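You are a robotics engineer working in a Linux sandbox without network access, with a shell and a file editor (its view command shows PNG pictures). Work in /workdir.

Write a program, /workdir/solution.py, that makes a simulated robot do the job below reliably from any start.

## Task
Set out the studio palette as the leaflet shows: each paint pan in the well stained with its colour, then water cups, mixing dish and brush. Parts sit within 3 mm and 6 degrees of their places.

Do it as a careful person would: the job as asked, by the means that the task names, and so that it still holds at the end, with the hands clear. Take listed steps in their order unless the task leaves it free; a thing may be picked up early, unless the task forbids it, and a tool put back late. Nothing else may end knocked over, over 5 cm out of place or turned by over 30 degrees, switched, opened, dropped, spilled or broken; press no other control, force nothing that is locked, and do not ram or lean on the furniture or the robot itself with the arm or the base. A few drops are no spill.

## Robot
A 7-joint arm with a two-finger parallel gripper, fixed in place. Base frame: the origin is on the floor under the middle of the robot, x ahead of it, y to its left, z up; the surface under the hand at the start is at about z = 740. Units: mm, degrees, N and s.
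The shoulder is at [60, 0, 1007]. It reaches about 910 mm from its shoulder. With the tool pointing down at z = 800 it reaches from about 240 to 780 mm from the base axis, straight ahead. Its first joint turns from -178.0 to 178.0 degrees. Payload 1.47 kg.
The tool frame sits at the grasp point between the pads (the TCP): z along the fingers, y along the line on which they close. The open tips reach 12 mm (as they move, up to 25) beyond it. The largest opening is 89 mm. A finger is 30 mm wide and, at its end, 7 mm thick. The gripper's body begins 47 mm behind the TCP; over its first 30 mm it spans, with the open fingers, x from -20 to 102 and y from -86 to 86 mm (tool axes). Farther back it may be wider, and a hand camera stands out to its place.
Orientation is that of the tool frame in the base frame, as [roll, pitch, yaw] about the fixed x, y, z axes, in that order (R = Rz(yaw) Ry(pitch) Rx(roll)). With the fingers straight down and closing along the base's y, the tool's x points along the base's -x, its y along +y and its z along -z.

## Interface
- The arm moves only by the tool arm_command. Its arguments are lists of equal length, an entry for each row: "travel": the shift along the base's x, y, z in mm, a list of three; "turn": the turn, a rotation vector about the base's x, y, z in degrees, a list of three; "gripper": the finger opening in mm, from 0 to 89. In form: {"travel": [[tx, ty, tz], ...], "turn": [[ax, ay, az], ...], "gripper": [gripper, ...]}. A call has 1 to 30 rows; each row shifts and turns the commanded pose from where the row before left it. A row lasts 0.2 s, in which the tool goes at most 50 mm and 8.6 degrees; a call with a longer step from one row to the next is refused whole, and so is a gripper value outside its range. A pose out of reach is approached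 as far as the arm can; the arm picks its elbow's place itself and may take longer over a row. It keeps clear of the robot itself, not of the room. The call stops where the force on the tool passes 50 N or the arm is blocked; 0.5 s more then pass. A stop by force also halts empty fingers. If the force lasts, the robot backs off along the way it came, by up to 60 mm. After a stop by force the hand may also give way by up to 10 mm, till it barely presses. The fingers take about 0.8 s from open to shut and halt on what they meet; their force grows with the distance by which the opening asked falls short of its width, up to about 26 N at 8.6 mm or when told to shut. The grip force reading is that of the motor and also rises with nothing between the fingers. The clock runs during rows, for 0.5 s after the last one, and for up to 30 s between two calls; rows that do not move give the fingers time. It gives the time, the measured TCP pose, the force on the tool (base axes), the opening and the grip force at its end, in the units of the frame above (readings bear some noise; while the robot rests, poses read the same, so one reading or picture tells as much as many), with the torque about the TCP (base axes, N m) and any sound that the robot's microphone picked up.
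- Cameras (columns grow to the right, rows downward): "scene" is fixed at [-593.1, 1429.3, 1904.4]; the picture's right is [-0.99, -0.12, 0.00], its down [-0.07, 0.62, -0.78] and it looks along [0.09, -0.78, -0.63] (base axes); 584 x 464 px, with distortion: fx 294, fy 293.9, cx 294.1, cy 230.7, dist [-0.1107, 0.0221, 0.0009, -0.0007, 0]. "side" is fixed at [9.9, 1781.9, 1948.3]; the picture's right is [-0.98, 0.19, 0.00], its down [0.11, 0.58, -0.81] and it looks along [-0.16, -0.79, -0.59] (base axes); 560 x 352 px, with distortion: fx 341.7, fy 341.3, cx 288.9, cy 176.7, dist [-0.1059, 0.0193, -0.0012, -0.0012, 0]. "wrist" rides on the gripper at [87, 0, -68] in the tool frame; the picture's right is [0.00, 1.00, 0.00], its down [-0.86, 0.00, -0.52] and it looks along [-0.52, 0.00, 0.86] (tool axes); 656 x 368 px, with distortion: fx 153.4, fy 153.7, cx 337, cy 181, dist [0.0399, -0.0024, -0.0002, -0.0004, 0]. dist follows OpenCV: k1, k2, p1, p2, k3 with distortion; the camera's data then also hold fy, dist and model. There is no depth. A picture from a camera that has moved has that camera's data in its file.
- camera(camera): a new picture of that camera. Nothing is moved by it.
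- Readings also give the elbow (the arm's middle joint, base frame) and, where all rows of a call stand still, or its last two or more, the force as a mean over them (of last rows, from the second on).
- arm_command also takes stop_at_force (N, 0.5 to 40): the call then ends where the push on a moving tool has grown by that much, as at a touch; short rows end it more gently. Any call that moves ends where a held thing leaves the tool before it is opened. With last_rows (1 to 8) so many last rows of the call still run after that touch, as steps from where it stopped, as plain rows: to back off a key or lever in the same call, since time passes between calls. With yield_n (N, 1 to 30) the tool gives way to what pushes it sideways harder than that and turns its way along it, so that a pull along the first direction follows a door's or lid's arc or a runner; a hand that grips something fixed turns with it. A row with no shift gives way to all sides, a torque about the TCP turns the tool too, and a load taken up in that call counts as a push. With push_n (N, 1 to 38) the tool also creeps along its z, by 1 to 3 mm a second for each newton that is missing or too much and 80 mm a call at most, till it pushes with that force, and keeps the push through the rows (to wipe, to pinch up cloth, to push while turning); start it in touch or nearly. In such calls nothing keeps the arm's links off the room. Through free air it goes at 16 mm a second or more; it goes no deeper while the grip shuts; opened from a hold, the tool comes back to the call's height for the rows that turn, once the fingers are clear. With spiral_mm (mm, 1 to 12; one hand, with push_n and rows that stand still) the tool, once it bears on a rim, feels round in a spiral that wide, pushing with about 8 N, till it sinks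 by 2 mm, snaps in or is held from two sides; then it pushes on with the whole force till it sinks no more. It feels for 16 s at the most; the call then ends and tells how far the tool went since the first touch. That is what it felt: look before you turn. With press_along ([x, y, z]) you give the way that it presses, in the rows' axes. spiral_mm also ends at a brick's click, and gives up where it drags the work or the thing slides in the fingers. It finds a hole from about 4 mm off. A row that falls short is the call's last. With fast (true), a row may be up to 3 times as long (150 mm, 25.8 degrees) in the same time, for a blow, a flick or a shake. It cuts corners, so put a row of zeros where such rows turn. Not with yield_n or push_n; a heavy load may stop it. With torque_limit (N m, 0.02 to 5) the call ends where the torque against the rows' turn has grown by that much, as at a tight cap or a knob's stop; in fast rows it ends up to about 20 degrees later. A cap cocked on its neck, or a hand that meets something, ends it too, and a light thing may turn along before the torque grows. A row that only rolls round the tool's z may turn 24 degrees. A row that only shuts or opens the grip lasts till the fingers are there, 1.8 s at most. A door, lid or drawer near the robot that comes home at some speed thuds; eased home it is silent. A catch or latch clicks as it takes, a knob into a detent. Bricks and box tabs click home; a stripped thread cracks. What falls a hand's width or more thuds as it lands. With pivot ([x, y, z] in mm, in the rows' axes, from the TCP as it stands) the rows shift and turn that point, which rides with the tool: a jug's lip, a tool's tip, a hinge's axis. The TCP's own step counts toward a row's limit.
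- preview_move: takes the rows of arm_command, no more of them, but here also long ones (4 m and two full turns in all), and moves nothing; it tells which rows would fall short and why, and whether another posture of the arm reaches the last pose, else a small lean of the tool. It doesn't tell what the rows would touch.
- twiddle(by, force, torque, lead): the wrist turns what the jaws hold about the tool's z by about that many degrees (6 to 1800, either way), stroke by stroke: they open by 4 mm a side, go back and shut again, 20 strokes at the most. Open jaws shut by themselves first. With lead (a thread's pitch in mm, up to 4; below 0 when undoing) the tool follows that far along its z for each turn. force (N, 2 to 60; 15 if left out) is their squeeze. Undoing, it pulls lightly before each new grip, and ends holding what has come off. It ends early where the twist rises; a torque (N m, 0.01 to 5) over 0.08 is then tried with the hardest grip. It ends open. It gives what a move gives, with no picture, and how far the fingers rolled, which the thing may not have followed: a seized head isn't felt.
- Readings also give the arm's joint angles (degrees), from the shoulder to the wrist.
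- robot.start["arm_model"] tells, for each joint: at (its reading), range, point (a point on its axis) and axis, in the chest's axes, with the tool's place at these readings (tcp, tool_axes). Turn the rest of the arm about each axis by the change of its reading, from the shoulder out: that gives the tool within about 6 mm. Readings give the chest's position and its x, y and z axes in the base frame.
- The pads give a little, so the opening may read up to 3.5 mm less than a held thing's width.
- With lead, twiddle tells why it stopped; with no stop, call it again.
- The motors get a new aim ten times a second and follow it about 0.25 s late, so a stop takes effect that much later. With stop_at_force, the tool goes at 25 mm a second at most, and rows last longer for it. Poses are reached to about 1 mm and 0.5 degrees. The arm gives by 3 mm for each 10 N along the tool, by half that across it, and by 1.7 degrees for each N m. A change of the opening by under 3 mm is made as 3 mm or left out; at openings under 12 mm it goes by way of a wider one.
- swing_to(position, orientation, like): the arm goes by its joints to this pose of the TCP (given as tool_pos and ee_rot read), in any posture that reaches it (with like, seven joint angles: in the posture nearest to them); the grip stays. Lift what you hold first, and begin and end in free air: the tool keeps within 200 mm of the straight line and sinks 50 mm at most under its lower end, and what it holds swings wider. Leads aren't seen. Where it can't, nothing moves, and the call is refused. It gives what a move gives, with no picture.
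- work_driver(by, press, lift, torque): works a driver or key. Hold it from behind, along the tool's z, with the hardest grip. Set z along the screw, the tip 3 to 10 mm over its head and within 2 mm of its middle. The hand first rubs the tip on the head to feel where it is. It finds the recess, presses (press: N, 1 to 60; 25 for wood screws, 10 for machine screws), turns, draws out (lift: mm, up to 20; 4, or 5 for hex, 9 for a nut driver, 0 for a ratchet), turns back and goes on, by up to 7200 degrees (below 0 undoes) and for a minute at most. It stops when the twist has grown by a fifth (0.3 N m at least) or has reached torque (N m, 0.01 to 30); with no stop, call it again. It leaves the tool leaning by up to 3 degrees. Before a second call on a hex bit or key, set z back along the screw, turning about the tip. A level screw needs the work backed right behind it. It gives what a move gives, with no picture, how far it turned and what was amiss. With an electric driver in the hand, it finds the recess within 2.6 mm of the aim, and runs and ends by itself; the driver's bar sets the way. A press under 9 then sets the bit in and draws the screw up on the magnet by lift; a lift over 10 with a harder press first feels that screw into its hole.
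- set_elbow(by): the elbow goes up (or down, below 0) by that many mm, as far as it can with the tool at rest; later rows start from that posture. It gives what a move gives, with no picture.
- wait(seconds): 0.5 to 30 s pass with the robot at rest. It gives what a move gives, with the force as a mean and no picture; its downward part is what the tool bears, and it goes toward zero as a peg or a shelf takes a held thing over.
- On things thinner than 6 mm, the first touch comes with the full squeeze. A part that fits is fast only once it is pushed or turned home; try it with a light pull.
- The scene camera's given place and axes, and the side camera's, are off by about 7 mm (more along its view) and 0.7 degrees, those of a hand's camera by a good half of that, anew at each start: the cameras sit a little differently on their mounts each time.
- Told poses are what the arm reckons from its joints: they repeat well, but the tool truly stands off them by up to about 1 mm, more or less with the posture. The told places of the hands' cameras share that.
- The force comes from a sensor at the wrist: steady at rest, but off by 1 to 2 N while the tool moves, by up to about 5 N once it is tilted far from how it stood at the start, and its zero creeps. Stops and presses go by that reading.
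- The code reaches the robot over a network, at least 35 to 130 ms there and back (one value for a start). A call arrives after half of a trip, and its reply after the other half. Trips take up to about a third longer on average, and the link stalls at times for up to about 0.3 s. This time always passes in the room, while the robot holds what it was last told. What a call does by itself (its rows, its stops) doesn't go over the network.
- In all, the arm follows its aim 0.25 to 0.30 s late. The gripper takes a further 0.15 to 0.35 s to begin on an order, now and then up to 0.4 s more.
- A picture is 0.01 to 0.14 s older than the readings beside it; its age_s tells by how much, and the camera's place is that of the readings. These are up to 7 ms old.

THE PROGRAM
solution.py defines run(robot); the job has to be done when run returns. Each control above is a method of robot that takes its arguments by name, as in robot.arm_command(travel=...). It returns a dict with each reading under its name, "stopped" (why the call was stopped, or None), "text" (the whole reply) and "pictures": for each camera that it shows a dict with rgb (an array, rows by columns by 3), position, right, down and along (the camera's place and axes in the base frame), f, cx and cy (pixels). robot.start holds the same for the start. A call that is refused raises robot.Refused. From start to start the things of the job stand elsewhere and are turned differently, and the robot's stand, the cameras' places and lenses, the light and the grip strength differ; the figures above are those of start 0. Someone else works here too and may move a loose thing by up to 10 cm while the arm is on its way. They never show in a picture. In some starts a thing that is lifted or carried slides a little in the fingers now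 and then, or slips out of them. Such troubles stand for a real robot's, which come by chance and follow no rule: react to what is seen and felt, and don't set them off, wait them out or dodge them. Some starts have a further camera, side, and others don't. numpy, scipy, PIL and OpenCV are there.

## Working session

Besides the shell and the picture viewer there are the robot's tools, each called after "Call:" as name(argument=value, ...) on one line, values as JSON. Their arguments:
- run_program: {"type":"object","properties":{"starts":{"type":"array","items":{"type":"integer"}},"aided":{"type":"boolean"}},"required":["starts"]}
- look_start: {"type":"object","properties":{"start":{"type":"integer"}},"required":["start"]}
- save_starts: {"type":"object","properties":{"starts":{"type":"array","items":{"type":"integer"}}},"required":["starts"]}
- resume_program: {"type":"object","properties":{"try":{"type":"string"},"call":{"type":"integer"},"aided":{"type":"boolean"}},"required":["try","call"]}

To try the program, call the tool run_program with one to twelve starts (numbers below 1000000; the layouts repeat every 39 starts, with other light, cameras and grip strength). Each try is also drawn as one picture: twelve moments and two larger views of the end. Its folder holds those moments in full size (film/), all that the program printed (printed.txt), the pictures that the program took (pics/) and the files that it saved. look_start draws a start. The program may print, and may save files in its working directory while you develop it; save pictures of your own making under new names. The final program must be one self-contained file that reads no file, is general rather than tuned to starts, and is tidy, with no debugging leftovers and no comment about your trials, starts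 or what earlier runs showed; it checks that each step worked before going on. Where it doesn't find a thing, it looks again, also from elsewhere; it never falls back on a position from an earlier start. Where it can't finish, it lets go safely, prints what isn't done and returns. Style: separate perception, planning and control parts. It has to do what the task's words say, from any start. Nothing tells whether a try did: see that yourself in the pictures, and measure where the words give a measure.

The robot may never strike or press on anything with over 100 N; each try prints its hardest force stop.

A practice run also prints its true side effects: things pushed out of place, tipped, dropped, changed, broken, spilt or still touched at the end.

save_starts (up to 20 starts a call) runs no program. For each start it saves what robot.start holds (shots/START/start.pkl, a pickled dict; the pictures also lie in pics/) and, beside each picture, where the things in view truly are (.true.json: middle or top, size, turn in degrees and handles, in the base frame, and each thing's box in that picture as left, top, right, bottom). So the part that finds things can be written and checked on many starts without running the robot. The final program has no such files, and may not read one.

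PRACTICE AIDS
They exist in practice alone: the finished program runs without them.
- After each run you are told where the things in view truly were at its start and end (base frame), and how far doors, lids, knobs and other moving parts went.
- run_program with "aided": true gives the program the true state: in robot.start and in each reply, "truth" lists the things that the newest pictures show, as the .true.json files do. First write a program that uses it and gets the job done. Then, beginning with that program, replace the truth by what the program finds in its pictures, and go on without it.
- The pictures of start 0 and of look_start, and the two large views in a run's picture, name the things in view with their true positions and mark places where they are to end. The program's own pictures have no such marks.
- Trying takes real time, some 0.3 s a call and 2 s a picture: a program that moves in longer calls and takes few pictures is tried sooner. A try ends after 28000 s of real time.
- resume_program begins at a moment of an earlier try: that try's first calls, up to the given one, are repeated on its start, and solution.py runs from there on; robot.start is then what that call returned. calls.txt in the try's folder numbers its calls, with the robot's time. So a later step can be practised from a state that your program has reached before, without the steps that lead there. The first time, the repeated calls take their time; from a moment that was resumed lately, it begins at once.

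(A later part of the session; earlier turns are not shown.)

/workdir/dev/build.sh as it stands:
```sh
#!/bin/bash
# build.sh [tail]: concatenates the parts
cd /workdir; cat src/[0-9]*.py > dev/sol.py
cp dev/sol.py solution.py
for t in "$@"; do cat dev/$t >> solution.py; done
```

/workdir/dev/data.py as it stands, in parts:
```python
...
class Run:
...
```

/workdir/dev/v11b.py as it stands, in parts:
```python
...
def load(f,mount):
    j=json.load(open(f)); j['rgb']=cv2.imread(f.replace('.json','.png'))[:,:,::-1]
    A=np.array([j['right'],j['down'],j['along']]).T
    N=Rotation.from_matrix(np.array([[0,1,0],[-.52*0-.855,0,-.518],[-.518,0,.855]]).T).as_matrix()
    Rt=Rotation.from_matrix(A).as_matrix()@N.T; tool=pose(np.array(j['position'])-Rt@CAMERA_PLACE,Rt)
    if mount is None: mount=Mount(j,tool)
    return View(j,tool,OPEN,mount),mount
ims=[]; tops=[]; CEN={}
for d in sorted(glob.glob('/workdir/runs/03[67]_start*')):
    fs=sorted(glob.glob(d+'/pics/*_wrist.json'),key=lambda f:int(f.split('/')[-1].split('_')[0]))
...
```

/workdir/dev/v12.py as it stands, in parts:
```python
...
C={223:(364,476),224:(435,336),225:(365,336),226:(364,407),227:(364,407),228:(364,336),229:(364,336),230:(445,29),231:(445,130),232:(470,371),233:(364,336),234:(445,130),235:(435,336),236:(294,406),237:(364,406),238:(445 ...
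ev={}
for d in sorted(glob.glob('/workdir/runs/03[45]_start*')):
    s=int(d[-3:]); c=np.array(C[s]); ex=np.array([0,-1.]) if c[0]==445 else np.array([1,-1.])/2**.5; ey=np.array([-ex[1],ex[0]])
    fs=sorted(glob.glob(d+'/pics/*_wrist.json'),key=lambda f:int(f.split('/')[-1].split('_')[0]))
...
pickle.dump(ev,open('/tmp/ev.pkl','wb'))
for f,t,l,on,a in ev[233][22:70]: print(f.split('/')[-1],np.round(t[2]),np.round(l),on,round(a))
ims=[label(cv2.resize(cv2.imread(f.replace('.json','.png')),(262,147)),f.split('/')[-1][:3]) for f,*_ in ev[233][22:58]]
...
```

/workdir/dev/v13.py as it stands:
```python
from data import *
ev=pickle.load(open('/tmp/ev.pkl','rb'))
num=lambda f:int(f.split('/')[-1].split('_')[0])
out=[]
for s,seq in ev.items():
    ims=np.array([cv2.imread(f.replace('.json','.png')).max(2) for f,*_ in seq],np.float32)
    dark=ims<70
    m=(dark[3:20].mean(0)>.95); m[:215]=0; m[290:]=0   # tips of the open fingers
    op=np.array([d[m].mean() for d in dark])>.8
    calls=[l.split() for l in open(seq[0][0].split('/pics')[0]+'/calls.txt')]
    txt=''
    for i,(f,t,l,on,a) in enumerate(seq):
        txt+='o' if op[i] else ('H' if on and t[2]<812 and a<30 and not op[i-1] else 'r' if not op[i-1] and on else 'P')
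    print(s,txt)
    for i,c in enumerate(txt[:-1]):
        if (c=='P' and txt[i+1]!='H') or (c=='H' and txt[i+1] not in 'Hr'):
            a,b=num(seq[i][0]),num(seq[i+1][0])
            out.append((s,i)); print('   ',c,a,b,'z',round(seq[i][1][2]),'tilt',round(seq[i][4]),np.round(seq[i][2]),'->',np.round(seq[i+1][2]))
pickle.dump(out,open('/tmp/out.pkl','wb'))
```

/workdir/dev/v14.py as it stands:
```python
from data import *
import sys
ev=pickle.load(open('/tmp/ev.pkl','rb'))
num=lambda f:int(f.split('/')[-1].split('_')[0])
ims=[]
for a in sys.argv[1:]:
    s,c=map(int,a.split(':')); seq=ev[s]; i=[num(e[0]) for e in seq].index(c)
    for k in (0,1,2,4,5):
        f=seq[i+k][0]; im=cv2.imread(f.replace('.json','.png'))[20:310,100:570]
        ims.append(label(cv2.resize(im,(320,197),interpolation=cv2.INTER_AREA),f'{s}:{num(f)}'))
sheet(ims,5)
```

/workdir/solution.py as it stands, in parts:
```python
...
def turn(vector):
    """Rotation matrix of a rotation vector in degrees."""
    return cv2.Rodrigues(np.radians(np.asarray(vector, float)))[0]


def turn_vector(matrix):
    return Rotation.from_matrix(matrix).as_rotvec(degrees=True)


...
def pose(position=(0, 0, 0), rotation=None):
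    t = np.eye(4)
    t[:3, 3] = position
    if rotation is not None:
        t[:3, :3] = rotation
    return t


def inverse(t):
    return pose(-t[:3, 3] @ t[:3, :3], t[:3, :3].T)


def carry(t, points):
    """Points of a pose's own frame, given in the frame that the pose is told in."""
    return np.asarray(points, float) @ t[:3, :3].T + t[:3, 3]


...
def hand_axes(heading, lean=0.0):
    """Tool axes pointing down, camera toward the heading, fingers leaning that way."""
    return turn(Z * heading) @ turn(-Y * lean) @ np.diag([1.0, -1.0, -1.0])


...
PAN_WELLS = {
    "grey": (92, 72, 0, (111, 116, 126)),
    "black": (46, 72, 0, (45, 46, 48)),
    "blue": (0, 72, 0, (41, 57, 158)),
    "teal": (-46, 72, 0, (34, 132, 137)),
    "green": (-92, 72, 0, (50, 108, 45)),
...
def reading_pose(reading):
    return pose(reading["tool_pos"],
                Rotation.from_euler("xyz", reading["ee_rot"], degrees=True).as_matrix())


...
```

```bash
cd /workdir/dev && export OMP_NUM_THREADS=1 && cat > v17.py <<'EOF'
from data import *
for r in ('013_start4','015_start12'):
    R=Run(r)
    print(r,[len(d['truth']) for d in R.raw])
    for d in R.raw:
        if any('brush' in t['name'] for t in d['truth']): print('  ',d['call'],d['tag'],len(d['truth']),d['tool_pos'],[t['name'][:6] for t in d['truth']])
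print(R.raw[-1]['truth'][0], [t['name'][:6] for t in R.raw[-1]['truth']])
EOF
python v17.py | cut -c1-900; ls /workdir/shots | head -50 | tr '\n' ' '; grep -l brush /workdir/shots/*/pics/*.true.json /workdir/shots/*/*.true.json 2>/dev/null | wc -l; cat /workdir/dev/cuptest.py
```

```text
013_start4 [16, 16, 16, 16, 16, 16, 16, 16, 16, 16, 16, 16, 16, 16, 16, 16, 16, 16, 16, 16, 16, 16, 16, 16, 16, 16, 16, 16, 16, 16, 16, 16, 16, 16, 16, 16, 16, 16, 16, 16, 16, 16, 16, 16, 16, 16, 16, 16, 16, 16, 16, 16, 16, 16, 16, 16, 16, 16, 16, 16, 16, 16, 16, 16, 16, 16, 16, 16, 16, 16, 16, 16, 16, 16, 16, 16, 16, 16, 16, 16, 16, 16, 16, 16, 16, 16, 16, 16, 16, 16, 16, 16, 16, 16, 16, 16, 16, 16, 16, 16, 16, 16, 16, 16, 16, 16, 16, 16, 16, 16, 16, 16, 16, 16, 16, 16, 16, 16, 16, 16, 16, 16, 16, 16, 16, 16, 16, 16, 16, 16, 16, 16, 16, 16, 16, 16, 16, 16, 16, 16, 16, 16, 16, 16, 16, 16, 16, 16, 16, 16, 16, 16, 16, 16, 16, 16, 16, 16, 16, 16, 16, 16, 16, 16, 16, 16, 16, 16, 16, 16, 16, 16, 16, 16, 16, 16, 16, 16, 16, 16, 16, 16, 16, 16, 16, 16, 16, 16, 16, 16, 16, 16, 16, 16, 16, 16, 16, 16, 16, 16]
   10 find_palette: 16 [445.4, 31.1, 842.1] ['green ', 'teal p', 'blue p', 'black ', 'grey p', 'purple', 'pink p', 'red pa', 'orange', 'gold p', 'beige ', 'white ', 'mixing', 'small ', 'small ', 'pocket']
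   13 find_palette: 16 [419.1, 57.1, 849.9] ['green ', 'teal p', 'blue p', 'black ', 'grey p', 'purple', 'pink p', 'red pa', 'orange', 'gold p', 'beige ', 'white ', 'mixing', 'small ', 'small ', 'pocket']
   19 find_palette: 16 [388.0, 51.5, 821.9] ['green ', 'teal p', 'blue p', 'black ', 'grey p', 'purple', 'pink p', 'red pa', 'orange', 'gold p', 'beige ', 'white ', 'mixing', 'small ', 'small ', 'pocket']
   48 survey: 16 [569.1, -151.7, 854.8] ['green ', 'teal p', 'blue p', 'black ', 'grey p', 'purple', 'pink p', 'red pa', 'orange', 'gold p', 'beige ', 'white ', 'mixing', 'small ', 'small ', 'pocket']
   51 survey: 16 [566.6, -183.3, 859.0] ['green ', 'teal p', 'blue p', 'black ', 'grey p', 'purple', 'pink p', 'red pa', 'orange', 'gold p', 'beige ', 'white ', 'mixing', 'small ', 'small ', 'pocket']
   54 survey: 16 [567.2, -302.7, 853.9] ['green ', 'teal p', 'blue p', 'black ', 'grey p', 'purple', 'pink p', 'red pa', 'orange', 'gold p', 'beige ', 'white ', 'mixing', 'small ', 'small ', 'pocket']
   57 survey: 16 [543.3, -320.0, 858.2] ['green ', 'teal p', 'blue p', 'black ', 'grey p', 'purple', 'pink p', 'red pa', 'orange', 'gold p', 'beige ', 'white ', 'mixing', 'small ', 'small ', 'pocket']
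   60 survey: 16 [445.9, -335.0, 859.5] ['green ', 'teal p', 'blue p', 'black ', 'grey p', 'purple', 'pink p', 'red pa', 'orange', 'gold p', 'beige ', 'white ', 'mixing', 'small ', 'small ', 'pocket']
   66 survey: 16 [293.2, -317.6, 858.4] ['green ', 'teal p', 'blue p', 'black ', 'grey p', 'purple', 'pink p', 'red pa', 'orange', 'gold p', 'beige ', 'white ', 'mixing', 'small ', 'small ', 'pocket']
   72 survey: 16 [296.5, 36.6, 859.2] ['green ', 'teal p', 'blue p', 'black ', 'grey p', 'purple', 'pink p', 'red pa', 'orange', 'gold p', 'beige ', 'white ', 'mixing', 'small ', 'small ', 'pocket']
   75 seek:first cup 16 [535.0, -261.1, 816.9] ['green ', 'teal p', 'blue p', 'black ', 'grey p', 'purple', 'pink p', 'red pa', 'orange', 'gold p', 'beige ', 'white ', 'mixing', 'small ', 'small ', 'pocket']
   78 seek:first cup 16 [547.7, -237.1, 817.3] ['green ', 'teal p', 'blue p', 'black ', 'grey p', 'purple', 'pink p', 'red pa', 'orange', 'gold p', 'beige ', 'white ', 'mixing', 'small ', 'small ', 'pocket']
   84 seek:second cup 16 [659.5, -129.3, 816.5] ['green ', 'teal p', 'blue p', 'black ', 'grey p', 'purple', 'pink p', 'red pa', 'orange', 'gold p', 'beige ', 'white ', 'mixing', 'small ', 'small ', 'pocket']
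   87 seek:second cup 16 [662.3, -149.2, 816.1] ['green ', 'teal p', 'blue p', 'black ', 'grey p', 'purple', 'pink p', 'red pa', 'orange', 'gold p', 'beige ', 'white ', 'mixing', 'small ', 'small ', 'pocket']
   90 seek:grey 16 [325.0, -241.0, 814.6] ['green ', 'teal p', 'blue p', 'black ', 'grey p', 'purple', 'pink p', 'red pa', 'orange', 'gold p', 'beige ', 'white ', 'mixing', 'small ', 'small ', 'pocket']
   93 seek:grey 16 [311.9, -255.0, 814.7] ['green ', 'teal p', 'blue p', 'black ', 'grey p', 'purple', 'pink p', 'red pa', 'orange', 'gold p', 'beige ', 'white ', 'mixing', 'small ', 'small ', 'pocket']
   96 pick:grey 16 [324.6, -253.8, 819.1] ['green ', 'teal p', 'blue p', 'black ', 'grey p', 'purple', 'pink p', 'red pa', 'orange', 'gold p', 'beige ', 'white ', 'mixing', 'small ', 'small ', 'pocket']
   103 put_home:grey 16 [516.9, -60.8, 805.6] ['green ', 'teal p', 'blue p', 'black ', 'grey p', 'purple', 'pink p', 'red pa', 'orange', 'gold p', 'beige ', 'white ', 'mixing', 'small ', 'small ', 'pocket']
   109 set_out:grey 16 [516.7, -61.8, 824.0] ['green ', 'teal p', 'blue p', 'black ', 'grey p', 'purple', 'pink p', 'red pa', 'orange', 'gold p', 'beige ', 'white ', 'mixing', 'small ', 'small ', 'pocket']
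   169 put_home:black 16 [517.6, -16.5, 805.0] ['green ', 'teal p', 'blue p', 'black ', 'grey p', 'purple', 'pink p', 'red pa', 'orange', 'gold p', 'beige ', 'white ', 'mixing', 'small ', 'small ', 'pocket']
   175 set_out:black 16 [517.8, -16.3, 824.1] ['green ', 'teal p', 'blue p', 'black ', 'grey p', 'purple', 'pink p', 'red pa', 'orange', 'gold p', 'beige ', 'white ', 'mixing', 'small ', 'small ', 'pocket']
   178 seek:blue 16 [422.6, -270.8, 814.6] ['green ', 'teal p', 'blue p', 'black ', 'grey p', 'purple', 'pink p', 'red pa', 'orange', 'gold p', 'beige ', 'white ', 'mixing', 'small ', 'small ', 'pocket']
   181 seek:blue 16 [434.4, -255.6, 814.3] ['green ', 'teal p', 'blue p', 'black ', 'grey p', 'purple', 'pink p', 'red pa', 'orange', 'gold p', 'beige ', 'white ', 'mixing', 'small ', 'small ', 'pocket']
   184 pick:blue 16 [434.8, -267.6, 818.8] ['green ', 'teal p', 'blue p', 'black ', 'grey p', 'purple', 'pink p', 'red pa', 'orange', 'gold p', 'beige ', 'white ', 'mixing', 'small ', 'small ', 'pocket']
   191 put_home:blue 16 [516.5, 29.4, 805.5] ['green ', 'teal p', 'blue p', 'black ', 'grey p', 'purple', 'pink p', 'red pa', 'orange', 'gold p', 'beige ', 'white ', 'mixing', 'small ', 'small ', 'pocket']
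   197 set_out:blue 16 [517.6, 29.1, 824.3] ['green ', 'teal p', 'blue p', 'black ', 'grey p', 'purple', 'pink p', 'red pa', 'orange', 'gold p', 'beige ', 'white ', 'mixing', 'small ', 'small ', 'pocket']
   200 seek:teal 16 [465.1, -341.0, 814.6] ['green ', 'teal p', 'blue p', 'black ', 'grey p', 'purple', 'pink p', 'red pa', 'orange', 'gold p', 'beige ', 'white ', 'mixing', 'small ', 'small ', 'pocket']
   203 seek:teal 16 [477.3, -325.0, 814.3] ['green ', 'teal p', 'blue p', 'black ', 'grey p', 'purple', 'pink p', 'red pa', 'orange', 'gold p', 'beige ', 'white ', 'mixing', 'small ', 'small ', 'pocket']
   206 pick:teal 16 [477.0, -339.5, 820.9] ['green ', 'teal p', 'blue p', 'black ', 'grey p', 'purple', 'pink p', 'red pa', 'orange', 'gold p', 'beige ', 'white ', 'mixing', 'small ', 'small ', 'pocket']
   225 seek:green 16 [367.7, -343.7, 818.0] ['green ', 'teal p', 'blue p', 'black ', 'grey p', 'purple', 'pink p', 'red pa', 'orange', 'gold p', 'beige ', 'white ', 'mixing', 'small ', 'small ', 'pocket']
   228 seek:green 16 [374.7, -365.9, 814.9] ['green ', 'teal p', 'blue p', 'black ', 'grey p', 'purple', 'pink p', 'red pa', 'orange', 'gold p', 'beige ', 'white ', 'mixing', 'small ', 'small ', 'pocket']
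   247 seek:white 16 [391.6, -153.8, 813.7] ['green ', 'teal p', 'blue p', 'black ', 'grey p', 'purple', 'pink p', 'red pa', 'orange', 'gold p', 'beige ', 'white ', 'mixing', 'small ', 'small ', 'pocket']
   250 seek:white 16 [383.4, -170.1, 814.4] ['green ', 'teal p', 'blue p', 'black ', 'grey p', 'purple', 'pink p', 'red pa', 'orange', 'gold p', 'beige ', 'white ', 'mixing', 'small ', 'small ', 'pocket']
   253 pick:white 16 [394.5, -164.6, 818.4] ['green ', 'teal p', 'blue p', 'black ', 'grey p', 'purple', 'pink p', 'red pa', 'orange', 'gold p', 'beige ', 'white ', 'mixing', 'small ', 'small ', 'pocket']
   304 put_home:purple 16 [422.5, -92.8, 807.1] ['green ', 'teal p', 'blue p', 'black ', 'grey p', 'purple', 'pink p', 'red pa', 'orange', 'gold p', 'beige ', 'white ', 'mixing', 'small ', 'small ', 'pocket']
   310 set_out:purple 16 [422.4, -92.8, 826.5] ['green ', 'teal p', 'blue p', 'black ', 'grey p', 'purple', 'pink p', 'red pa', 'orange', 'gold p', 'beige ', 'white ', 'mixing', 'small ', 'small ', 'pocket']
   446 seek:pink 16 [601.0, 291.4, 813.8] ['green ', 'teal p', 'blue p', 'black ', 'grey p', 'purple', 'pink p', 'red pa', 'orange', 'gold p', 'beige ', 'white ', 'mixing', 'small ', 'small ', 'pocket']
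   492 pick:first cup 16 [549.7, -256.0, 829.9] ['green ', 'teal p', 'blue p', 'black ', 'grey p', 'purple', 'pink p', 'red pa', 'orange', 'gold p', 'beige ', 'white ', 'mixing', 'small ', 'small ', 'pocket']
   514 seek:second cup 16 [662.5, -148.1, 815.8] ['green ', 'teal p', 'blue p', 'black ', 'grey p', 'purple', 'pink p', 'red pa', 'orange', 'gold p', 'beige ', 'white ', 'mixing', 'small ', 'small ', 'pocket']
   523 pick:second cup 16 [645.4, -149.0, 812.2] ['green ', 'teal p', 'blue p', 'black ', 'grey p', 'purple', 'pink p', 'red pa', 'orange', 'gold p', 'beige ', 'white ', 'mixing', 'small ', 'small ', 'pocket']
   693 pick:brush 16 [443.5, 295.2, 812.2] ['green ', 'teal p', 'blue p', 'black ', 'grey p', 'purple', 'pink p', 'red pa', 'orange', 'gold p', 'beige ', 'white ', 'mixing', 'small ', 'small ', 'pocket']
015_start12 [16, 16, 16, 16, 16, 16, 16, 16, 16, 16, 16, 16, 16, 16, 16, 16, 16, 16, 16, 16, 16, 16, 16, 16, 16, 16, 16, 16, 16, 16, 16, 16, 16, 16, 16, 16, 16, 16, 16, 16, 16, 16, 16, 16, 16, 16, 16, 16, 16, 16, 16, 16, 16, 16, 16, 16, 16, 16, 16, 16, 16, 16, 16, 16, 16, 16, 16, 16, 16, 16, 16, 16, 16, 16, 16, 16, 16, 16, 16, 16, 16, 16, 16, 16, 16, 16, 16, 16, 16, 16, 16, 16, 16, 16, 16, 16, 16, 16, 16, 16, 16, 16, 16, 16, 16, 16, 16, 16, 16, 16, 16, 16, 16, 16, 16, 16, 16, 16, 16, 16, 16, 16, 16, 16, 16, 16, 16, 16, 16, 16, 16, 16, 16, 16, 16, 16, 16, 16, 16, 16, 16, 16, 16, 16, 16, 16, 16, 16, 16, 16, 16, 16, 16, 16, 16, 16, 16, 16, 16, 16, 16, 16, 16, 16, 16, 16, 16, 16, 16, 16, 16, 16, 16, 16, 16, 16, 16, 16, 16, 16, 16, 16, 16, 16, 16, 16, 16, 16, 16, 16, 16, 16, 16, 16, 16, 16, 16, 16, 16, 16, 16, 16, 16, 16, 16, 16, 16, 16, 16, 16, 16, 16, 16, 16, 16, 16, 16, 16, 16, 16, 16, 16,
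{'name': 'green paint pan', 'centre': [457.0, 487.0, 765.0], 'size': [26.0, 38.0, 16.0], 'yaw': -45.0, 'tilt': 0, 'foot_top_z': [757.0, 773.0]} ['green ', 'teal p', 'blue p', 'black ', 'grey p', 'brown ', 'purple', 'pink p', 'red pa', 'orange', 'gold p', 'yellow', 'beige ', 'white ', 'mixing', 'small ']
0 1 10 11 12 13 14 15 16 17 18 19 2 20 21 22 23 24 25 26 27 28 29 3 30 31 32 33 34 35 36 37 38 4 5 6 7 8 9 0


def _work(self):
    rng = np.random.default_rng(1)
    self.survey(self.find_palette())
    lower = Hand.lower
    def off_lower(hand, seated):
        return lower(hand, shifted(seated, turn(Z * rng.uniform(0, 360)) @ X * 1.0))
    Hand.lower = off_lower
    press = Hand._press
    def told(hand, seated, *a):
        r = press(hand, seated, *a)
        print('  press %.1f' % r, (hand.arm.tool - seated)[:2, 3].round(1), hand.arm.force.round(1), end='')
        return r
    Hand._press = told
    def drift():
        vs = self.inspect(Part(BRUSH, pose(carry(self.ground.palette, (0, 0, 0)))), 100)
        ps = [p for p in (self.palette_in(v, [self.parts[c] for c in CUPS if c in self.parts]) for v in vs) if p is not None]
        d = np.mean([difference(self.ground.frame, p) for p in ps], 0)
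        return np.r_[d[0] - np.radians(d[5]) * 24, d[1] + np.radians(d[5]) * 64, d[5]].round(1)
    print('drift', drift())
    name = CUPS[0]
    self.set_out(name); print('drift', drift())
    for k in range(8):
        self.mark(name, placed=False)
        try:
            part, views = self.find(name)
            plan = self.pick(name, part, views)
            self.arm.move(shifted(self.arm.aim, Z * 20))
            self.put_home(name, plan)
            print('home', self.is_home(name, [self.arm.look()]), 'drift', drift())
        except Trouble as e:
            print('trouble', e); self.free_the_hand(name)
Job.work = _work
```

```bash
cd /workdir && cp solution.py dev/solution_final.py && cat > dev/probe.py <<'EOF'


def run(robot):
    r = robot.wait(seconds=0.5)
    state = {'tool': reading_pose(r)}
    def go(target):
        a = state['tool']; n = int(max(np.linalg.norm(target[:3, 3] - a[:3, 3]) / 25, np.linalg.norm(turn_vector(target[:3, :3] @ a[:3, :3].T)) / 6)) + 1
        robot.arm_command(travel=[((target[:3, 3] - a[:3, 3]) / n).tolist()] * n, turn=[(turn_vector(target[:3, :3] @ a[:3, :3].T) / n).tolist()] * n, gripper=[89.] * n)
        state['tool'] = target
    cams = {}
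    for c in ('scene', 'side'):
        try:
            r = robot.camera(camera=c); cams[c] = np.array(r['pictures'][c]['position'])
        except robot.Refused:
            pass
    T = {t['name'].split()[0]: np.array(t['centre']) for t in r['truth'] if 'pan' in t['name']}
    A = np.array([PAN_WELLS[n][:2] for n in T], float); B = np.array([T[n][:2] for n in T])
    a, b = A - A.mean(0), B - B.mean(0)
    ang = np.degrees(np.arctan2((a[:, 0] * b[:, 1] - a[:, 1] * b[:, 0]).sum(), (a * b).sum()))
    R = turn(Z * ang); P = pose(np.r_[B.mean(0) - R[:2, :2] @ A.mean(0), 764], R)
    axes = hand_axes(ang + 90)
    go(pose(carry(P, (0, -127, 126)), axes)); go(pose(carry(P, (0, -127, 60)), axes))
    robot.camera(camera='wrist')
    for x in (0, -40, 40, 80):
        for c, eye in cams.items():
            t = carry(P, (x, 72, 0)); h = t + (eye - t) * 150 / (eye[2] - t[2]); h[2] = 830
            go(pose(h, axes)); r = robot.camera(camera=c)
        for t in r['truth']:
            if 'brush' in t['name']:
                print('palette turn', round(ang, 2), t, 'in palette frame', carry(inverse(P), t['centre']).round(1))
                return
        print('not listed', len(r['truth']))
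EOF
dev/build.sh probe.py
```

```text
(no output)
```

Call:
resume_program(try="runs/036_start243", call=609, aided=true)

```text
start 243: the program ran to its end; ended at 744 s after 10 calls; force stops 0; side effects: none; picture: runs/038_start243/film.png
truly, at the start (base frame, mm): green paint pan middle [621.0, 81.0, 759.0], turned -149.0 degrees; teal paint pan middle [567.0, 31.0, 759.0], turned 120.0 degrees; blue paint pan middle [612.0, 205.0, 759.0], turned 53.0 degrees; black paint pan middle [340.0, 566.0, 759.0], turned 16.0 degrees; grey paint pan middle [500.0, 70.0, 759.0], turned -76.0 degrees; brown paint pan middle [215.0, 246.0, 759.0], turned 155.0 degrees; purple paint pan middle [146.0, 407.0, 759.0], turned 160.0 degrees; pink paint pan middle [-7.0, 500.0, 756.0], turned 20.0 degrees; red paint pan middle [333.0, 80.0, 753.0], turned 36.0 degrees; orange paint pan middle [255.0, 200.0, 759.0], turned 113.0 degrees; gold paint pan middle [541.0, 145.0, 759.0], turned 114.0 degrees; yellow paint pan middle [88.0, 550.0, 759.0], turned -40.0 degrees; beige paint pan middle [161.0, 499.0, 759.0], turned 122.0 degrees; white paint pan middle [751.0, 220.0, 748.0], turned -130.0 degrees; mixing dish middle [216.0, 562.0, 766.0], turned -41.0 degrees; small water cup middle [552.0, 232.0, 768.0], turned -138.0 degrees
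truly, at the end (base frame, mm): green paint pan middle [350.0, 452.0, 765.0], turned 135.0 degrees; teal paint pan middle [383.0, 419.0, 765.0], turned 135.0 degrees; blue paint pan middle [415.0, 387.0, 765.0], turned 135.0 degrees; black paint pan middle [447.0, 354.0, 765.0], turned 135.0 degrees; grey paint pan middle [480.0, 322.0, 765.0], turned -45.0 degrees; brown paint pan middle [466.0, 266.0, 765.0], turned -135.0 degrees; purple paint pan middle [434.0, 234.0, 765.0], turned -135.0 degrees; pink paint pan middle [379.0, 220.0, 765.0], turned -45.0 degrees; red paint pan middle [346.0, 253.0, 765.0], turned 135.0 degrees; orange paint pan middle [313.0, 285.0, 765.0], turned 135.0 degrees; gold paint pan middle [281.0, 318.0, 765.0], turned 135.0 degrees; yellow paint pan middle [248.0, 350.0, 765.0], turned -45.0 degrees; beige paint pan middle [262.0, 406.0, 765.0], turned 45.0 degrees; white paint pan middle [295.0, 438.0, 765.0], turned -135.0 degrees; mixing dish middle [343.0, 357.0, 772.0], turned -45.0 degrees; small water cup middle [427.0, 308.0, 774.0], turned -48.0 degrees
palette turn -45.03 {'name': 'pocket brush', 'centre': [282.0, 256.0, 776.0], 'size': [11.0, 11.0, 170.0], 'yaw': -45.0, 'tilt': 90, 'foot_top_z': [771.0, 782.0]} in palette frame [  -1.5 -114.7   12. ]
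```

Call:
resume_program(try="runs/037_start250", call=619, aided=true)

```text
start 250: the program ran to its end; ended at 781 s after 10 calls; force stops 0; side effects: none; picture: runs/039_start250/film.png
truly, at the start (base frame, mm): green paint pan middle [690.0, 148.0, 759.0], turned 93.0 degrees; teal paint pan middle [525.0, 141.0, 759.0], turned -89.0 degrees; blue paint pan middle [608.0, 79.0, 759.0], turned -135.0 degrees; black paint pan middle [188.0, 488.0, 759.0], turned 110.0 degrees; grey paint pan middle [540.0, 47.0, 759.0], turned -46.0 degrees; brown paint pan middle [154.0, 383.0, 759.0], turned 17.0 degrees; purple paint pan middle [320.0, 201.0, 759.0], turned -6.0 degrees; pink paint pan middle [17.0, 525.0, 755.0], turned 45.0 degrees; red paint pan middle [614.0, 387.0, 759.0], turned -166.0 degrees; orange paint pan middle [592.0, 299.0, 759.0], turned 50.0 degrees; gold paint pan middle [605.0, 223.0, 759.0], turned 91.0 degrees; yellow paint pan middle [126.0, 661.0, 753.0], turned 137.0 degrees; beige paint pan middle [149.0, 552.0, 759.0], turned 58.0 degrees; white paint pan middle [670.0, 260.0, 759.0], turned -30.0 degrees; mixing dish middle [251.0, 598.0, 766.0], turned -41.0 degrees; small water cup middle [694.0, 376.0, 759.0], turned 133.0 degrees
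truly, at the end (base frame, mm): green paint pan middle [386.0, 487.0, 765.0], turned -45.0 degrees; teal paint pan middle [418.0, 454.0, 765.0], turned 135.0 degrees; blue paint pan middle [451.0, 422.0, 765.0], turned -45.0 degrees; black paint pan middle [483.0, 390.0, 765.0], turned 135.0 degrees; grey paint pan middle [515.0, 357.0, 765.0], turned 134.0 degrees; brown paint pan middle [502.0, 301.0, 765.0], turned 45.0 degrees; purple paint pan middle [469.0, 269.0, 765.0], turned 44.0 degrees; pink paint pan middle [414.0, 255.0, 765.0], turned -45.0 degrees; red paint pan middle [382.0, 288.0, 765.0], turned 135.0 degrees; orange paint pan middle [348.0, 320.0, 765.0], turned 135.0 degrees; gold paint pan middle [316.0, 353.0, 765.0], turned 135.0 degrees; yellow paint pan middle [284.0, 385.0, 765.0], turned -45.0 degrees; beige paint pan middle [297.0, 441.0, 765.0], turned 44.0 degrees; white paint pan middle [330.0, 473.0, 765.0], turned 45.0 degrees; mixing dish middle [379.0, 392.0, 772.0], turned -45.0 degrees; small water cup middle [428.0, 309.0, 774.0], turned 12.0 degrees
palette turn -45.01 {'name': 'pocket brush', 'centre': [318.0, 291.0, 776.0], 'size': [11.0, 11.0, 170.0], 'yaw': -45.0, 'tilt': 90, 'foot_top_z': [771.0, 782.0]} in palette frame [  -1.1 -114.3   12. ]
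```

Call:
resume_program(try="runs/037_start252", call=730, aided=true)

```text
start 252: the program ran to its end; ended at 930 s after 10 calls; force stops 0; side effects: none; picture: runs/040_start252/film.png
truly, at the start (base frame, mm): green paint pan middle [616.0, 54.0, 759.0], turned 18.0 degrees; teal paint pan middle [693.0, 32.0, 753.0], turned -38.0 degrees; blue paint pan middle [721.0, 90.0, 757.0], turned -96.0 degrees; black paint pan middle [182.0, 276.0, 759.0], turned -152.0 degrees; grey paint pan middle [542.0, 39.0, 759.0], turned 5.0 degrees; brown paint pan middle [117.0, 394.0, 759.0], turned 101.0 degrees; purple paint pan middle [414.0, 482.0, 759.0], turned 164.0 degrees; pink paint pan middle [203.0, 402.0, 759.0], turned 175.0 degrees; red paint pan middle [581.0, 153.0, 759.0], turned 42.0 degrees; orange paint pan middle [379.0, 55.0, 756.0], turned -28.0 degrees; gold paint pan middle [648.0, 110.0, 759.0], turned 153.0 degrees; white paint pan middle [270.0, 161.0, 755.0], turned 75.0 degrees; mixing dish middle [251.0, 527.0, 766.0], turned -41.0 degrees; small water cup middle [660.0, 262.0, 768.0], turned 165.0 degrees; small water cup middle [489.0, -66.0, 762.0], turned -32.0 degrees; pocket brush middle [501.0, 402.0, 765.0], turned -40.0 degrees
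truly, at the end (base frame, mm): green paint pan middle [386.0, 416.0, 765.0], turned -45.0 degrees; teal paint pan middle [417.0, 384.0, 765.0], turned -45.0 degrees; blue paint pan middle [450.0, 351.0, 765.0], turned 135.0 degrees; black paint pan middle [483.0, 319.0, 765.0], turned -45.0 degrees; grey paint pan middle [515.0, 286.0, 765.0], turned 135.0 degrees; brown paint pan middle [502.0, 231.0, 765.0], turned 45.0 degrees; purple paint pan middle [470.0, 198.0, 765.0], turned -135.0 degrees; pink paint pan middle [414.0, 185.0, 765.0], turned 135.0 degrees; red paint pan middle [381.0, 217.0, 765.0], turned 135.0 degrees; orange paint pan middle [349.0, 250.0, 765.0], turned -45.0 degrees; gold paint pan middle [316.0, 282.0, 765.0], turned 135.0 degrees; yellow paint pan middle [283.0, 315.0, 765.0], turned -45.0 degrees; beige paint pan middle [297.0, 371.0, 765.0], turned -135.0 degrees; white paint pan middle [330.0, 404.0, 765.0], turned 45.0 degrees; mixing dish middle [379.0, 322.0, 772.0], turned -45.0 degrees; small water cup middle [428.0, 238.0, 774.0], turned -166.0 degrees
palette turn -45.03 {'name': 'pocket brush', 'centre': [319.0, 219.0, 776.0], 'size': [11.0, 11.0, 170.0], 'yaw': -43.0, 'tilt': 90, 'foot_top_z': [771.0, 782.0]} in palette frame [   0.9 -114.7   12. ]
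```

```bash
cd /workdir && dev/build.sh && cmp solution.py runs/037_start252/solution.py && cmp solution.py dev/solution_final.py && echo "final restored" && cd dev && export OMP_NUM_THREADS=1 && python - <<'EOF'
s=open('v12.py').read().replace('03[45]_start','03[67]_start')
s=s.replace("s=int(d[-3:]); c=np.array(C[s]); ex=np.array([0,-1.]) if c[0]==445 else np.array([1,-1.])/2**.5;","s=int(d[-3:]); PP=pickle.load(open('/tmp/cen.pkl','rb'))[s]; c=PP[:2,3]; ex=PP[:2,0];")
s=s[:s.index('for f,t,l,on,a in ev[233]')]
open('v12b.py','w').write(s)
t=open('v13.py').read().replace("(c=='P' and txt[i+1]!='H')","(c=='P' and txt[i+1] not in 'Hr')")
open('v13b.py','w').write(t)
EOF
python v12b.py && python v13b.py
```

```text
final restored
229 oooooooooooooooooooooooooooooooooooooooooooooooooPHrooPHrooPHrooPHrooPHrooooooPHrooPHroooPooPHrooPHroooPooooooPHrooPooPHrooPHrooPHrooPHrooooooPrrooPrrooooooPooooooooPrrooooooPrroooo
    P 364 378 z 815 tilt 8 [-161. -200.] -> [209. -34.]
    P 434 437 z 803 tilt 34 [-416.  -28.] -> [-396.  -33.]
    P 482 495 z 803 tilt 0 [397.  80.] -> [286. -46.]
    P 662 675 z 831 tilt 0 [-297.   52.] -> [-92.  12.]
232 oooooooooooooooooooooooooooooooPHrooPHrooPHrooPooPHrooPHrooPHroooPooPHrooPHrooPHrooPooPHrooPHroooPooPHrooPHroooPHrooooooPrroooPooPrrooooooPrrooooooPrroooo
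    P 191 205 z 814 tilt 15 [339.  74.] -> [-242. -114.]
    P 286 300 z 811 tilt 13 [-393.  -11.] -> [-255. -117.]
    P 377 391 z 806 tilt 15 [-409.  -49.] -> [-272. -115.]
    P 446 460 z 812 tilt 15 [ 256. -215.] -> [ 217. -108.]
    P 576 590 z 813 tilt 19 [199. 168.] -> [ 212. -108.]
239 ooooooooooooooooooooooooooooooooooooooooooPHrooPHrooPHrooPHrooPHrooPHrooPHrooPHrooPHrooPHrooPHrooPHrooPHrooPooPHroooooooPoooPooPHroooPoooPooPrrooooooPrrooooooPrroooo
    P 461 475 z 811 tilt 15 [-340.   84.] -> [-223. -105.]
    P 520 533 z 812 tilt 0 [131. 211.] -> [228.  42.]
    P 543 556 z 821 tilt 15 [231.  44.] -> [214.   8.]
    P 588 602 z 812 tilt 0 [275. 213.] -> [227.  41.]
    P 611 624 z 821 tilt 15 [228.  43.] -> [213.   9.]
240 oooooooooooooooooooooooooooooooPHroooPooPoooooooPHrooPHroooPHrooPooPHrooPooPHrooPHrooPooPHroooPooPHrooPHrooPHrooPHrooPHrooPooPHHrooooooPrroooPooPHrooooooPrrooooooPHroooo
    P 141 155 z 811 tilt 15 [-151. -220.] -> [-223. -132.]
    P 162 175 z 818 tilt 0 [-221. -123.] -> [-65. -19.]
    P 273 287 z 805 tilt 15 [404. -71.] -> [ 278. -108.]
    P 317 331 z 813 tilt 15 [165. 150.] -> [247. -93.]
    P 383 397 z 813 tilt 15 [-198.  123.] -> [-239. -117.]
    P 429 443 z 810 tilt 15 [-336. -217.] -> [-239. -116.]
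    P 563 577 z 811 tilt 30 [-276.  124.] -> [-239. -118.]
    P 646 659 z 807 tilt 21 [425.  85.] -> [ 274. -109.]
241 ooooooooooooooooooooooooooooooPooPHrooPHroooPHrooPHrooPHrooPHrooPHrooPHrooPHrooPHrooPHrooPHroooPHrooPHrooooooPrrooPrrooooooPrrrooooooPrroooo
    P 110 125 z 806 tilt 15 [403. -48.] -> [ 254. -131.]
242 ooooooooooooooooooooooooooooooPHrooPHroooPooPHrooPHrooPHroooPooPHrooPHrooPHrooPooPHrooPooPHrooPooPHrooPHrooPHrooPHrooooooPrrooPHrooooooPrrooooooPHroooo
    P 163 177 z 813 tilt 7 [392. -21.] -> [219. -66.]
    P 259 273 z 810 tilt 27 [199. 166.] -> [219. -68.]
    P 349 363 z 810 tilt 30 [-242.  118.] -> [219. -82.]
    P 392 406 z 814 tilt 15 [-362.  -26.] -> [239. -82.]
    P 436 450 z 805 tilt 15 [407.  82.] -> [278. -80.]
243 oooooooooooooooooooooooooooooooPHrooPHrooPHrooPHrooPHrooPHrooPHrooPHrooPHrooPHrooPHrooPHroooPoooPooPHroooPHrooooooPrroooPooooPrrooooooPrrooooooPrroooo
    P 401 415 z 814 tilt 0 [ 158. -205.] -> [243. -53.]
    P 424 438 z 823 tilt 15 [246. -60.] -> [233. -32.]
    P 531 545 z 809 tilt 21 [420.  95.] -> [274. -47.]
244 oooooooooooooooooooooooooooooooPHrooPHroooPooPHrooPHrooPHrooPHroooPooPHrooPHrooPHrooPHrooPHrooPHroooPooPHrooPHrooooooPrrooPHrooooooPrrrooooooPHroooo
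    P 166 181 z 810 tilt 15 [ 410. -145.] -> [ 325. -132.]
    P 287 300 z 812 tilt 7 [-379.   20.] -> [-280. -133.]
    P 450 463 z 817 tilt 10 [167. 179.] -> [297. -57.]
245 ooooooooooooooooooooooooooooooPHroooPooPHrooPHroooPHrooPHrooPHrooPHrooPooPHrooPHroooooPooooooooooooooooooooooooPHrooPHrooPooPHrooPHroooPHrooooooPrrooPrrooooooPrrooooooPHroooo
    P 138 153 z 810 tilt 15 [-135. -217.] -> [-314. -131.]
    P 307 321 z 814 tilt 15 [-262.  130.] -> [-268. -104.]
    P 383 390 z 800 tilt 30 [-419.  -61.] -> [-158. -137.]
    P 510 524 z 813 tilt 15 [127. 142.] -> [ 294. -117.]
246 ooooooooooooooooooooooooooooooPHrooPHrooPHrooPHrooPHrooPHrooPHroooPooPHrooPHrooPHrooPHrooPooPHroooPHrooPooPHrooooooPrrooPrrooooooPrrooooooPrroooo
    P 283 297 z 812 tilt 15 [-410. -110.] -> [-270. -116.]
    P 396 410 z 812 tilt 15 [341.  97.] -> [ 293. -117.]
    P 466 479 z 814 tilt 15 [-340.   89.] -> [-241. -117.]
247 ooooooooooooooooooooooooooooooooooooooooooooooooooooooooooooooooPHrooPHrooPHrooPHrooPHrooPHrooPHrooPHrooPHroooPHrooPHrooPHrooPHrooPHrooooooPrrooPrrooooooPrrooooooPHroooo
248 ooooooooooooooooooooooooooooooPoooooPHrooPooPHrooPHroooPHrooPooPHrooPHrooPooooPHrooPHroooPHrooPHroooPoooPooooPHrooPooPHrooPoooooooPHrooooooPHrooPrrooooooPrrooooooooPHroooooo
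    P 109 112 z 819 tilt 0 [286. -19.] -> [300. -27.]
    P 157 172 z 814 tilt 15 [-138. -157.] -> [-267.  -75.]
    P 253 267 z 800 tilt 30 [ 419. -126.] -> [278. -57.]
    P 321 333 z 818 tilt 0 [-352.    4.] -> [-127.  -31.]
    P 445 459 z 813 tilt 0 [ 191. -197.] -> [288. -36.]
    P 468 481 z 821 tilt 15 [291. -43.] -> [278. -27.]
    P 517 530 z 806 tilt 15 [250. 209.] -> [234.  35.]
    P 559 572 z 819 tilt 0 [-340. -116.] -> [-27. -95.]
249 ooooooooooooooooooooooooooooooPHroooPooPHrooPHrooPooPHrooPHrooPHrooPHrooPooPHroooPooPHroooPoooPooPHrooPHrooPHrooPHrooPHrooooooPrrooPHrooooooPrrooooooPHroooo
    P 136 151 z 805 tilt 14 [ -75. -213.] -> [216. -68.]
    P 206 221 z 798 tilt 30 [413. -97.] -> [217. -66.]
    P 321 335 z 809 tilt 15 [-226.  120.] -> [216. -67.]
    P 368 383 z 808 tilt 15 [-289. -214.] -> [219. -66.]
    P 416 429 z 812 tilt 15 [-388.  -36.] -> [235. -69.]
    P 439 452 z 819 tilt 15 [220. -53.] -> [217. -66.]
250 oooooooooooooooooooooooooooooooPHrooPHrooPHrooPHrooPHrooPHrooPHrooPHrooPHroooPooPHroooooooPHrooPHrooPHroooPHrooooooPrroooPoooPooPHrooooooPrrooooooPHroooo
    P 332 346 z 811 tilt 15 [-413.    7.] -> [-283. -119.]
    P 526 539 z 808 tilt 21 [190. 200.] -> [225. -65.]
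    P 549 562 z 821 tilt 15 [240. -47.] -> [214. -62.]
251 oooooooooooooooooooooooooooooooPHrooPHroooPooooPHrooPHroooPHroooPooPHrooPHrooPHrooPHrooPoooooooPHrooPHrooPHrooPHrooPHrooooooPrrooPrrooooooPrrooooooPHroooo
    P 165 179 z 810 tilt 15 [404. -67.] -> [204.  39.]
    P 270 284 z 811 tilt 11 [125. 190.] -> [204.  40.]
    P 384 396 z 819 tilt 0 [-330.  -54.] -> [-113.  -81.]
252 oooooooooooooooooooooooooooooooPHroooooooPHroooPooPHroooPooPHrooPHroooPooPHrooPoooooooooooooooooooooooooPHrooPHrooPHroooPHrooPHroooPooPHrooPHrooPHroooooooPrrooPHrooooooPrrooooooPHroooo
    P 182 197 z 814 tilt 20 [392.  68.] -> [264. -89.]
    P 230 244 z 811 tilt 15 [412.  20.] -> [263. -89.]
    P 305 319 z 810 tilt 13 [  -5. -189.] -> [234. -72.]
    P 349 355 z 800 tilt 30 [-417.  -91.] -> [-157. -137.]
    P 556 569 z 815 tilt 9 [ 150. -186.] -> [248. -89.]
```

```bash
cd /workdir/dev && export OMP_NUM_THREADS=1 && sed -i 's/(320,197)/(280,172)/' v14.py && python v14.py 229:662 240:162 248:321 248:559 251:384 245:383 252:349 248:109; sed -n 366,374p ../runs/037_start245/calls.txt | tr '\n' ';'
```

```text
366 478.7 s camera;367 478.8 s preview_move;368 481.0 s arm_command;369 481.1 s camera;370 481.3 s preview_move;371 485.1 s arm_command;372 485.2 s camera;373 485.4 s preview_move;374 487.9 s arm_command;
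```

View /workdir/view/a.png

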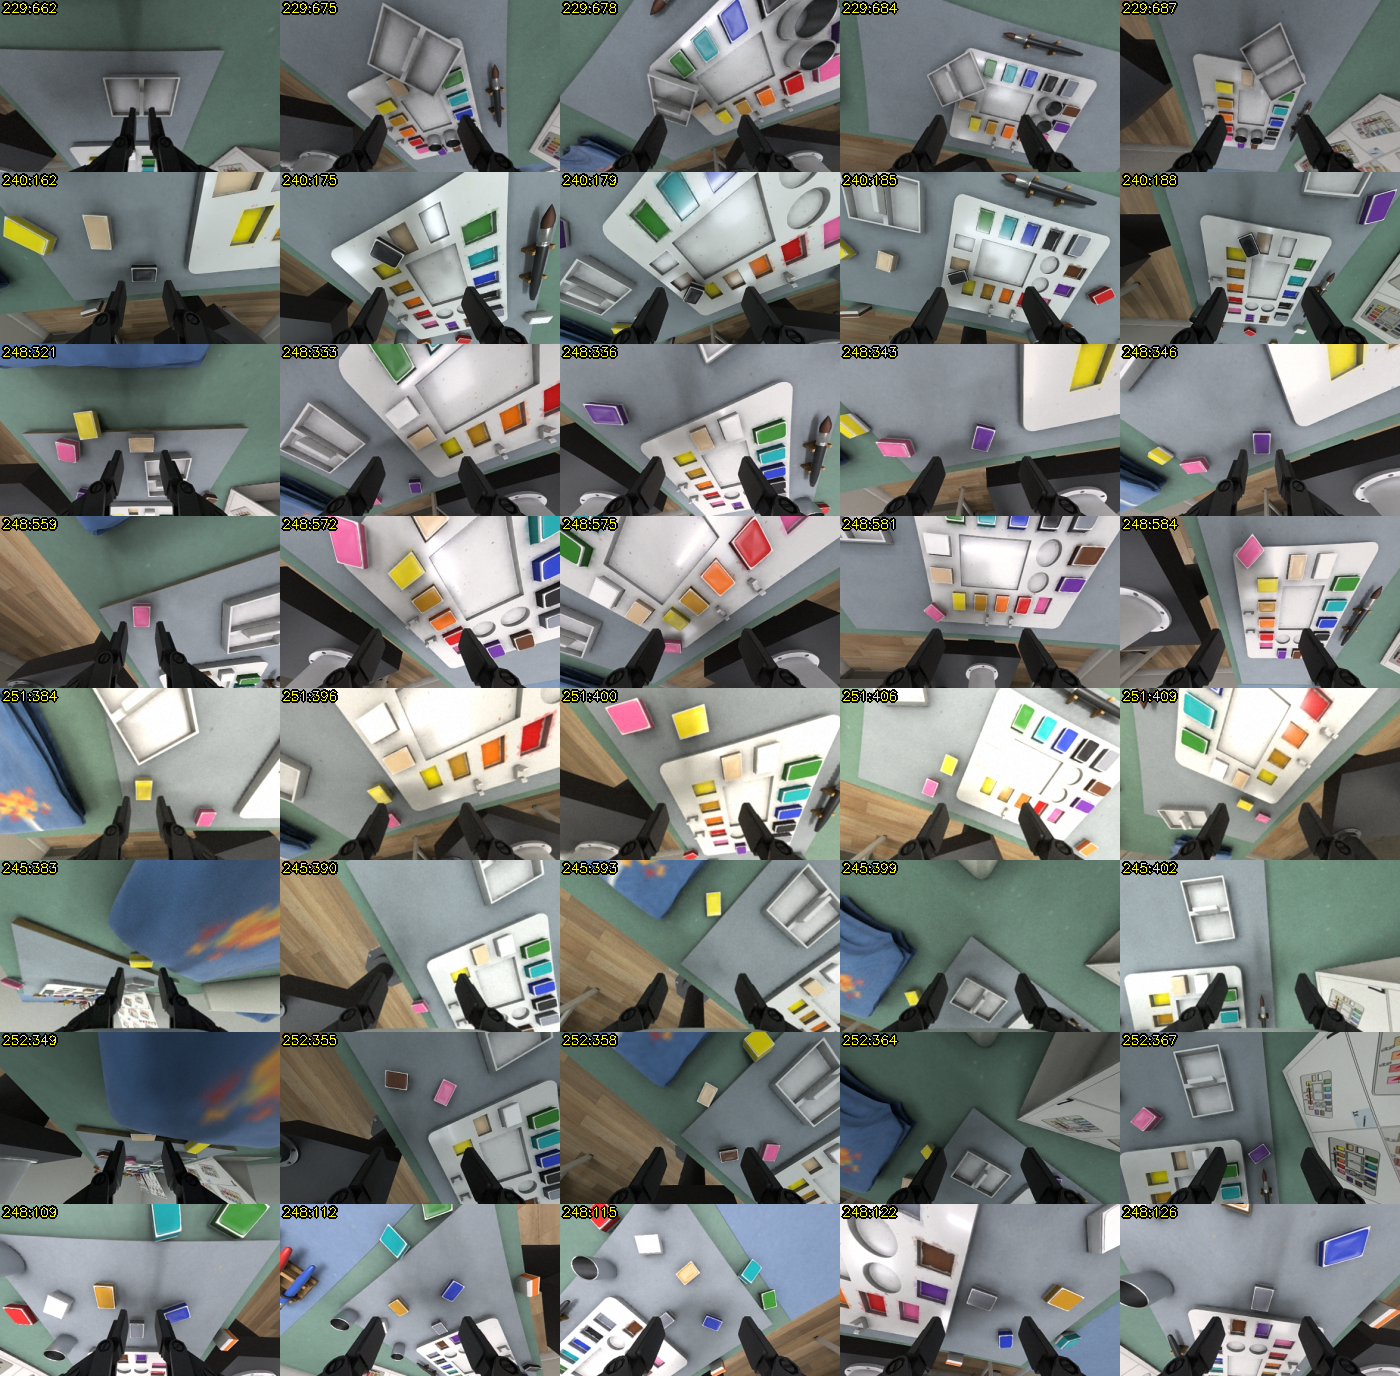

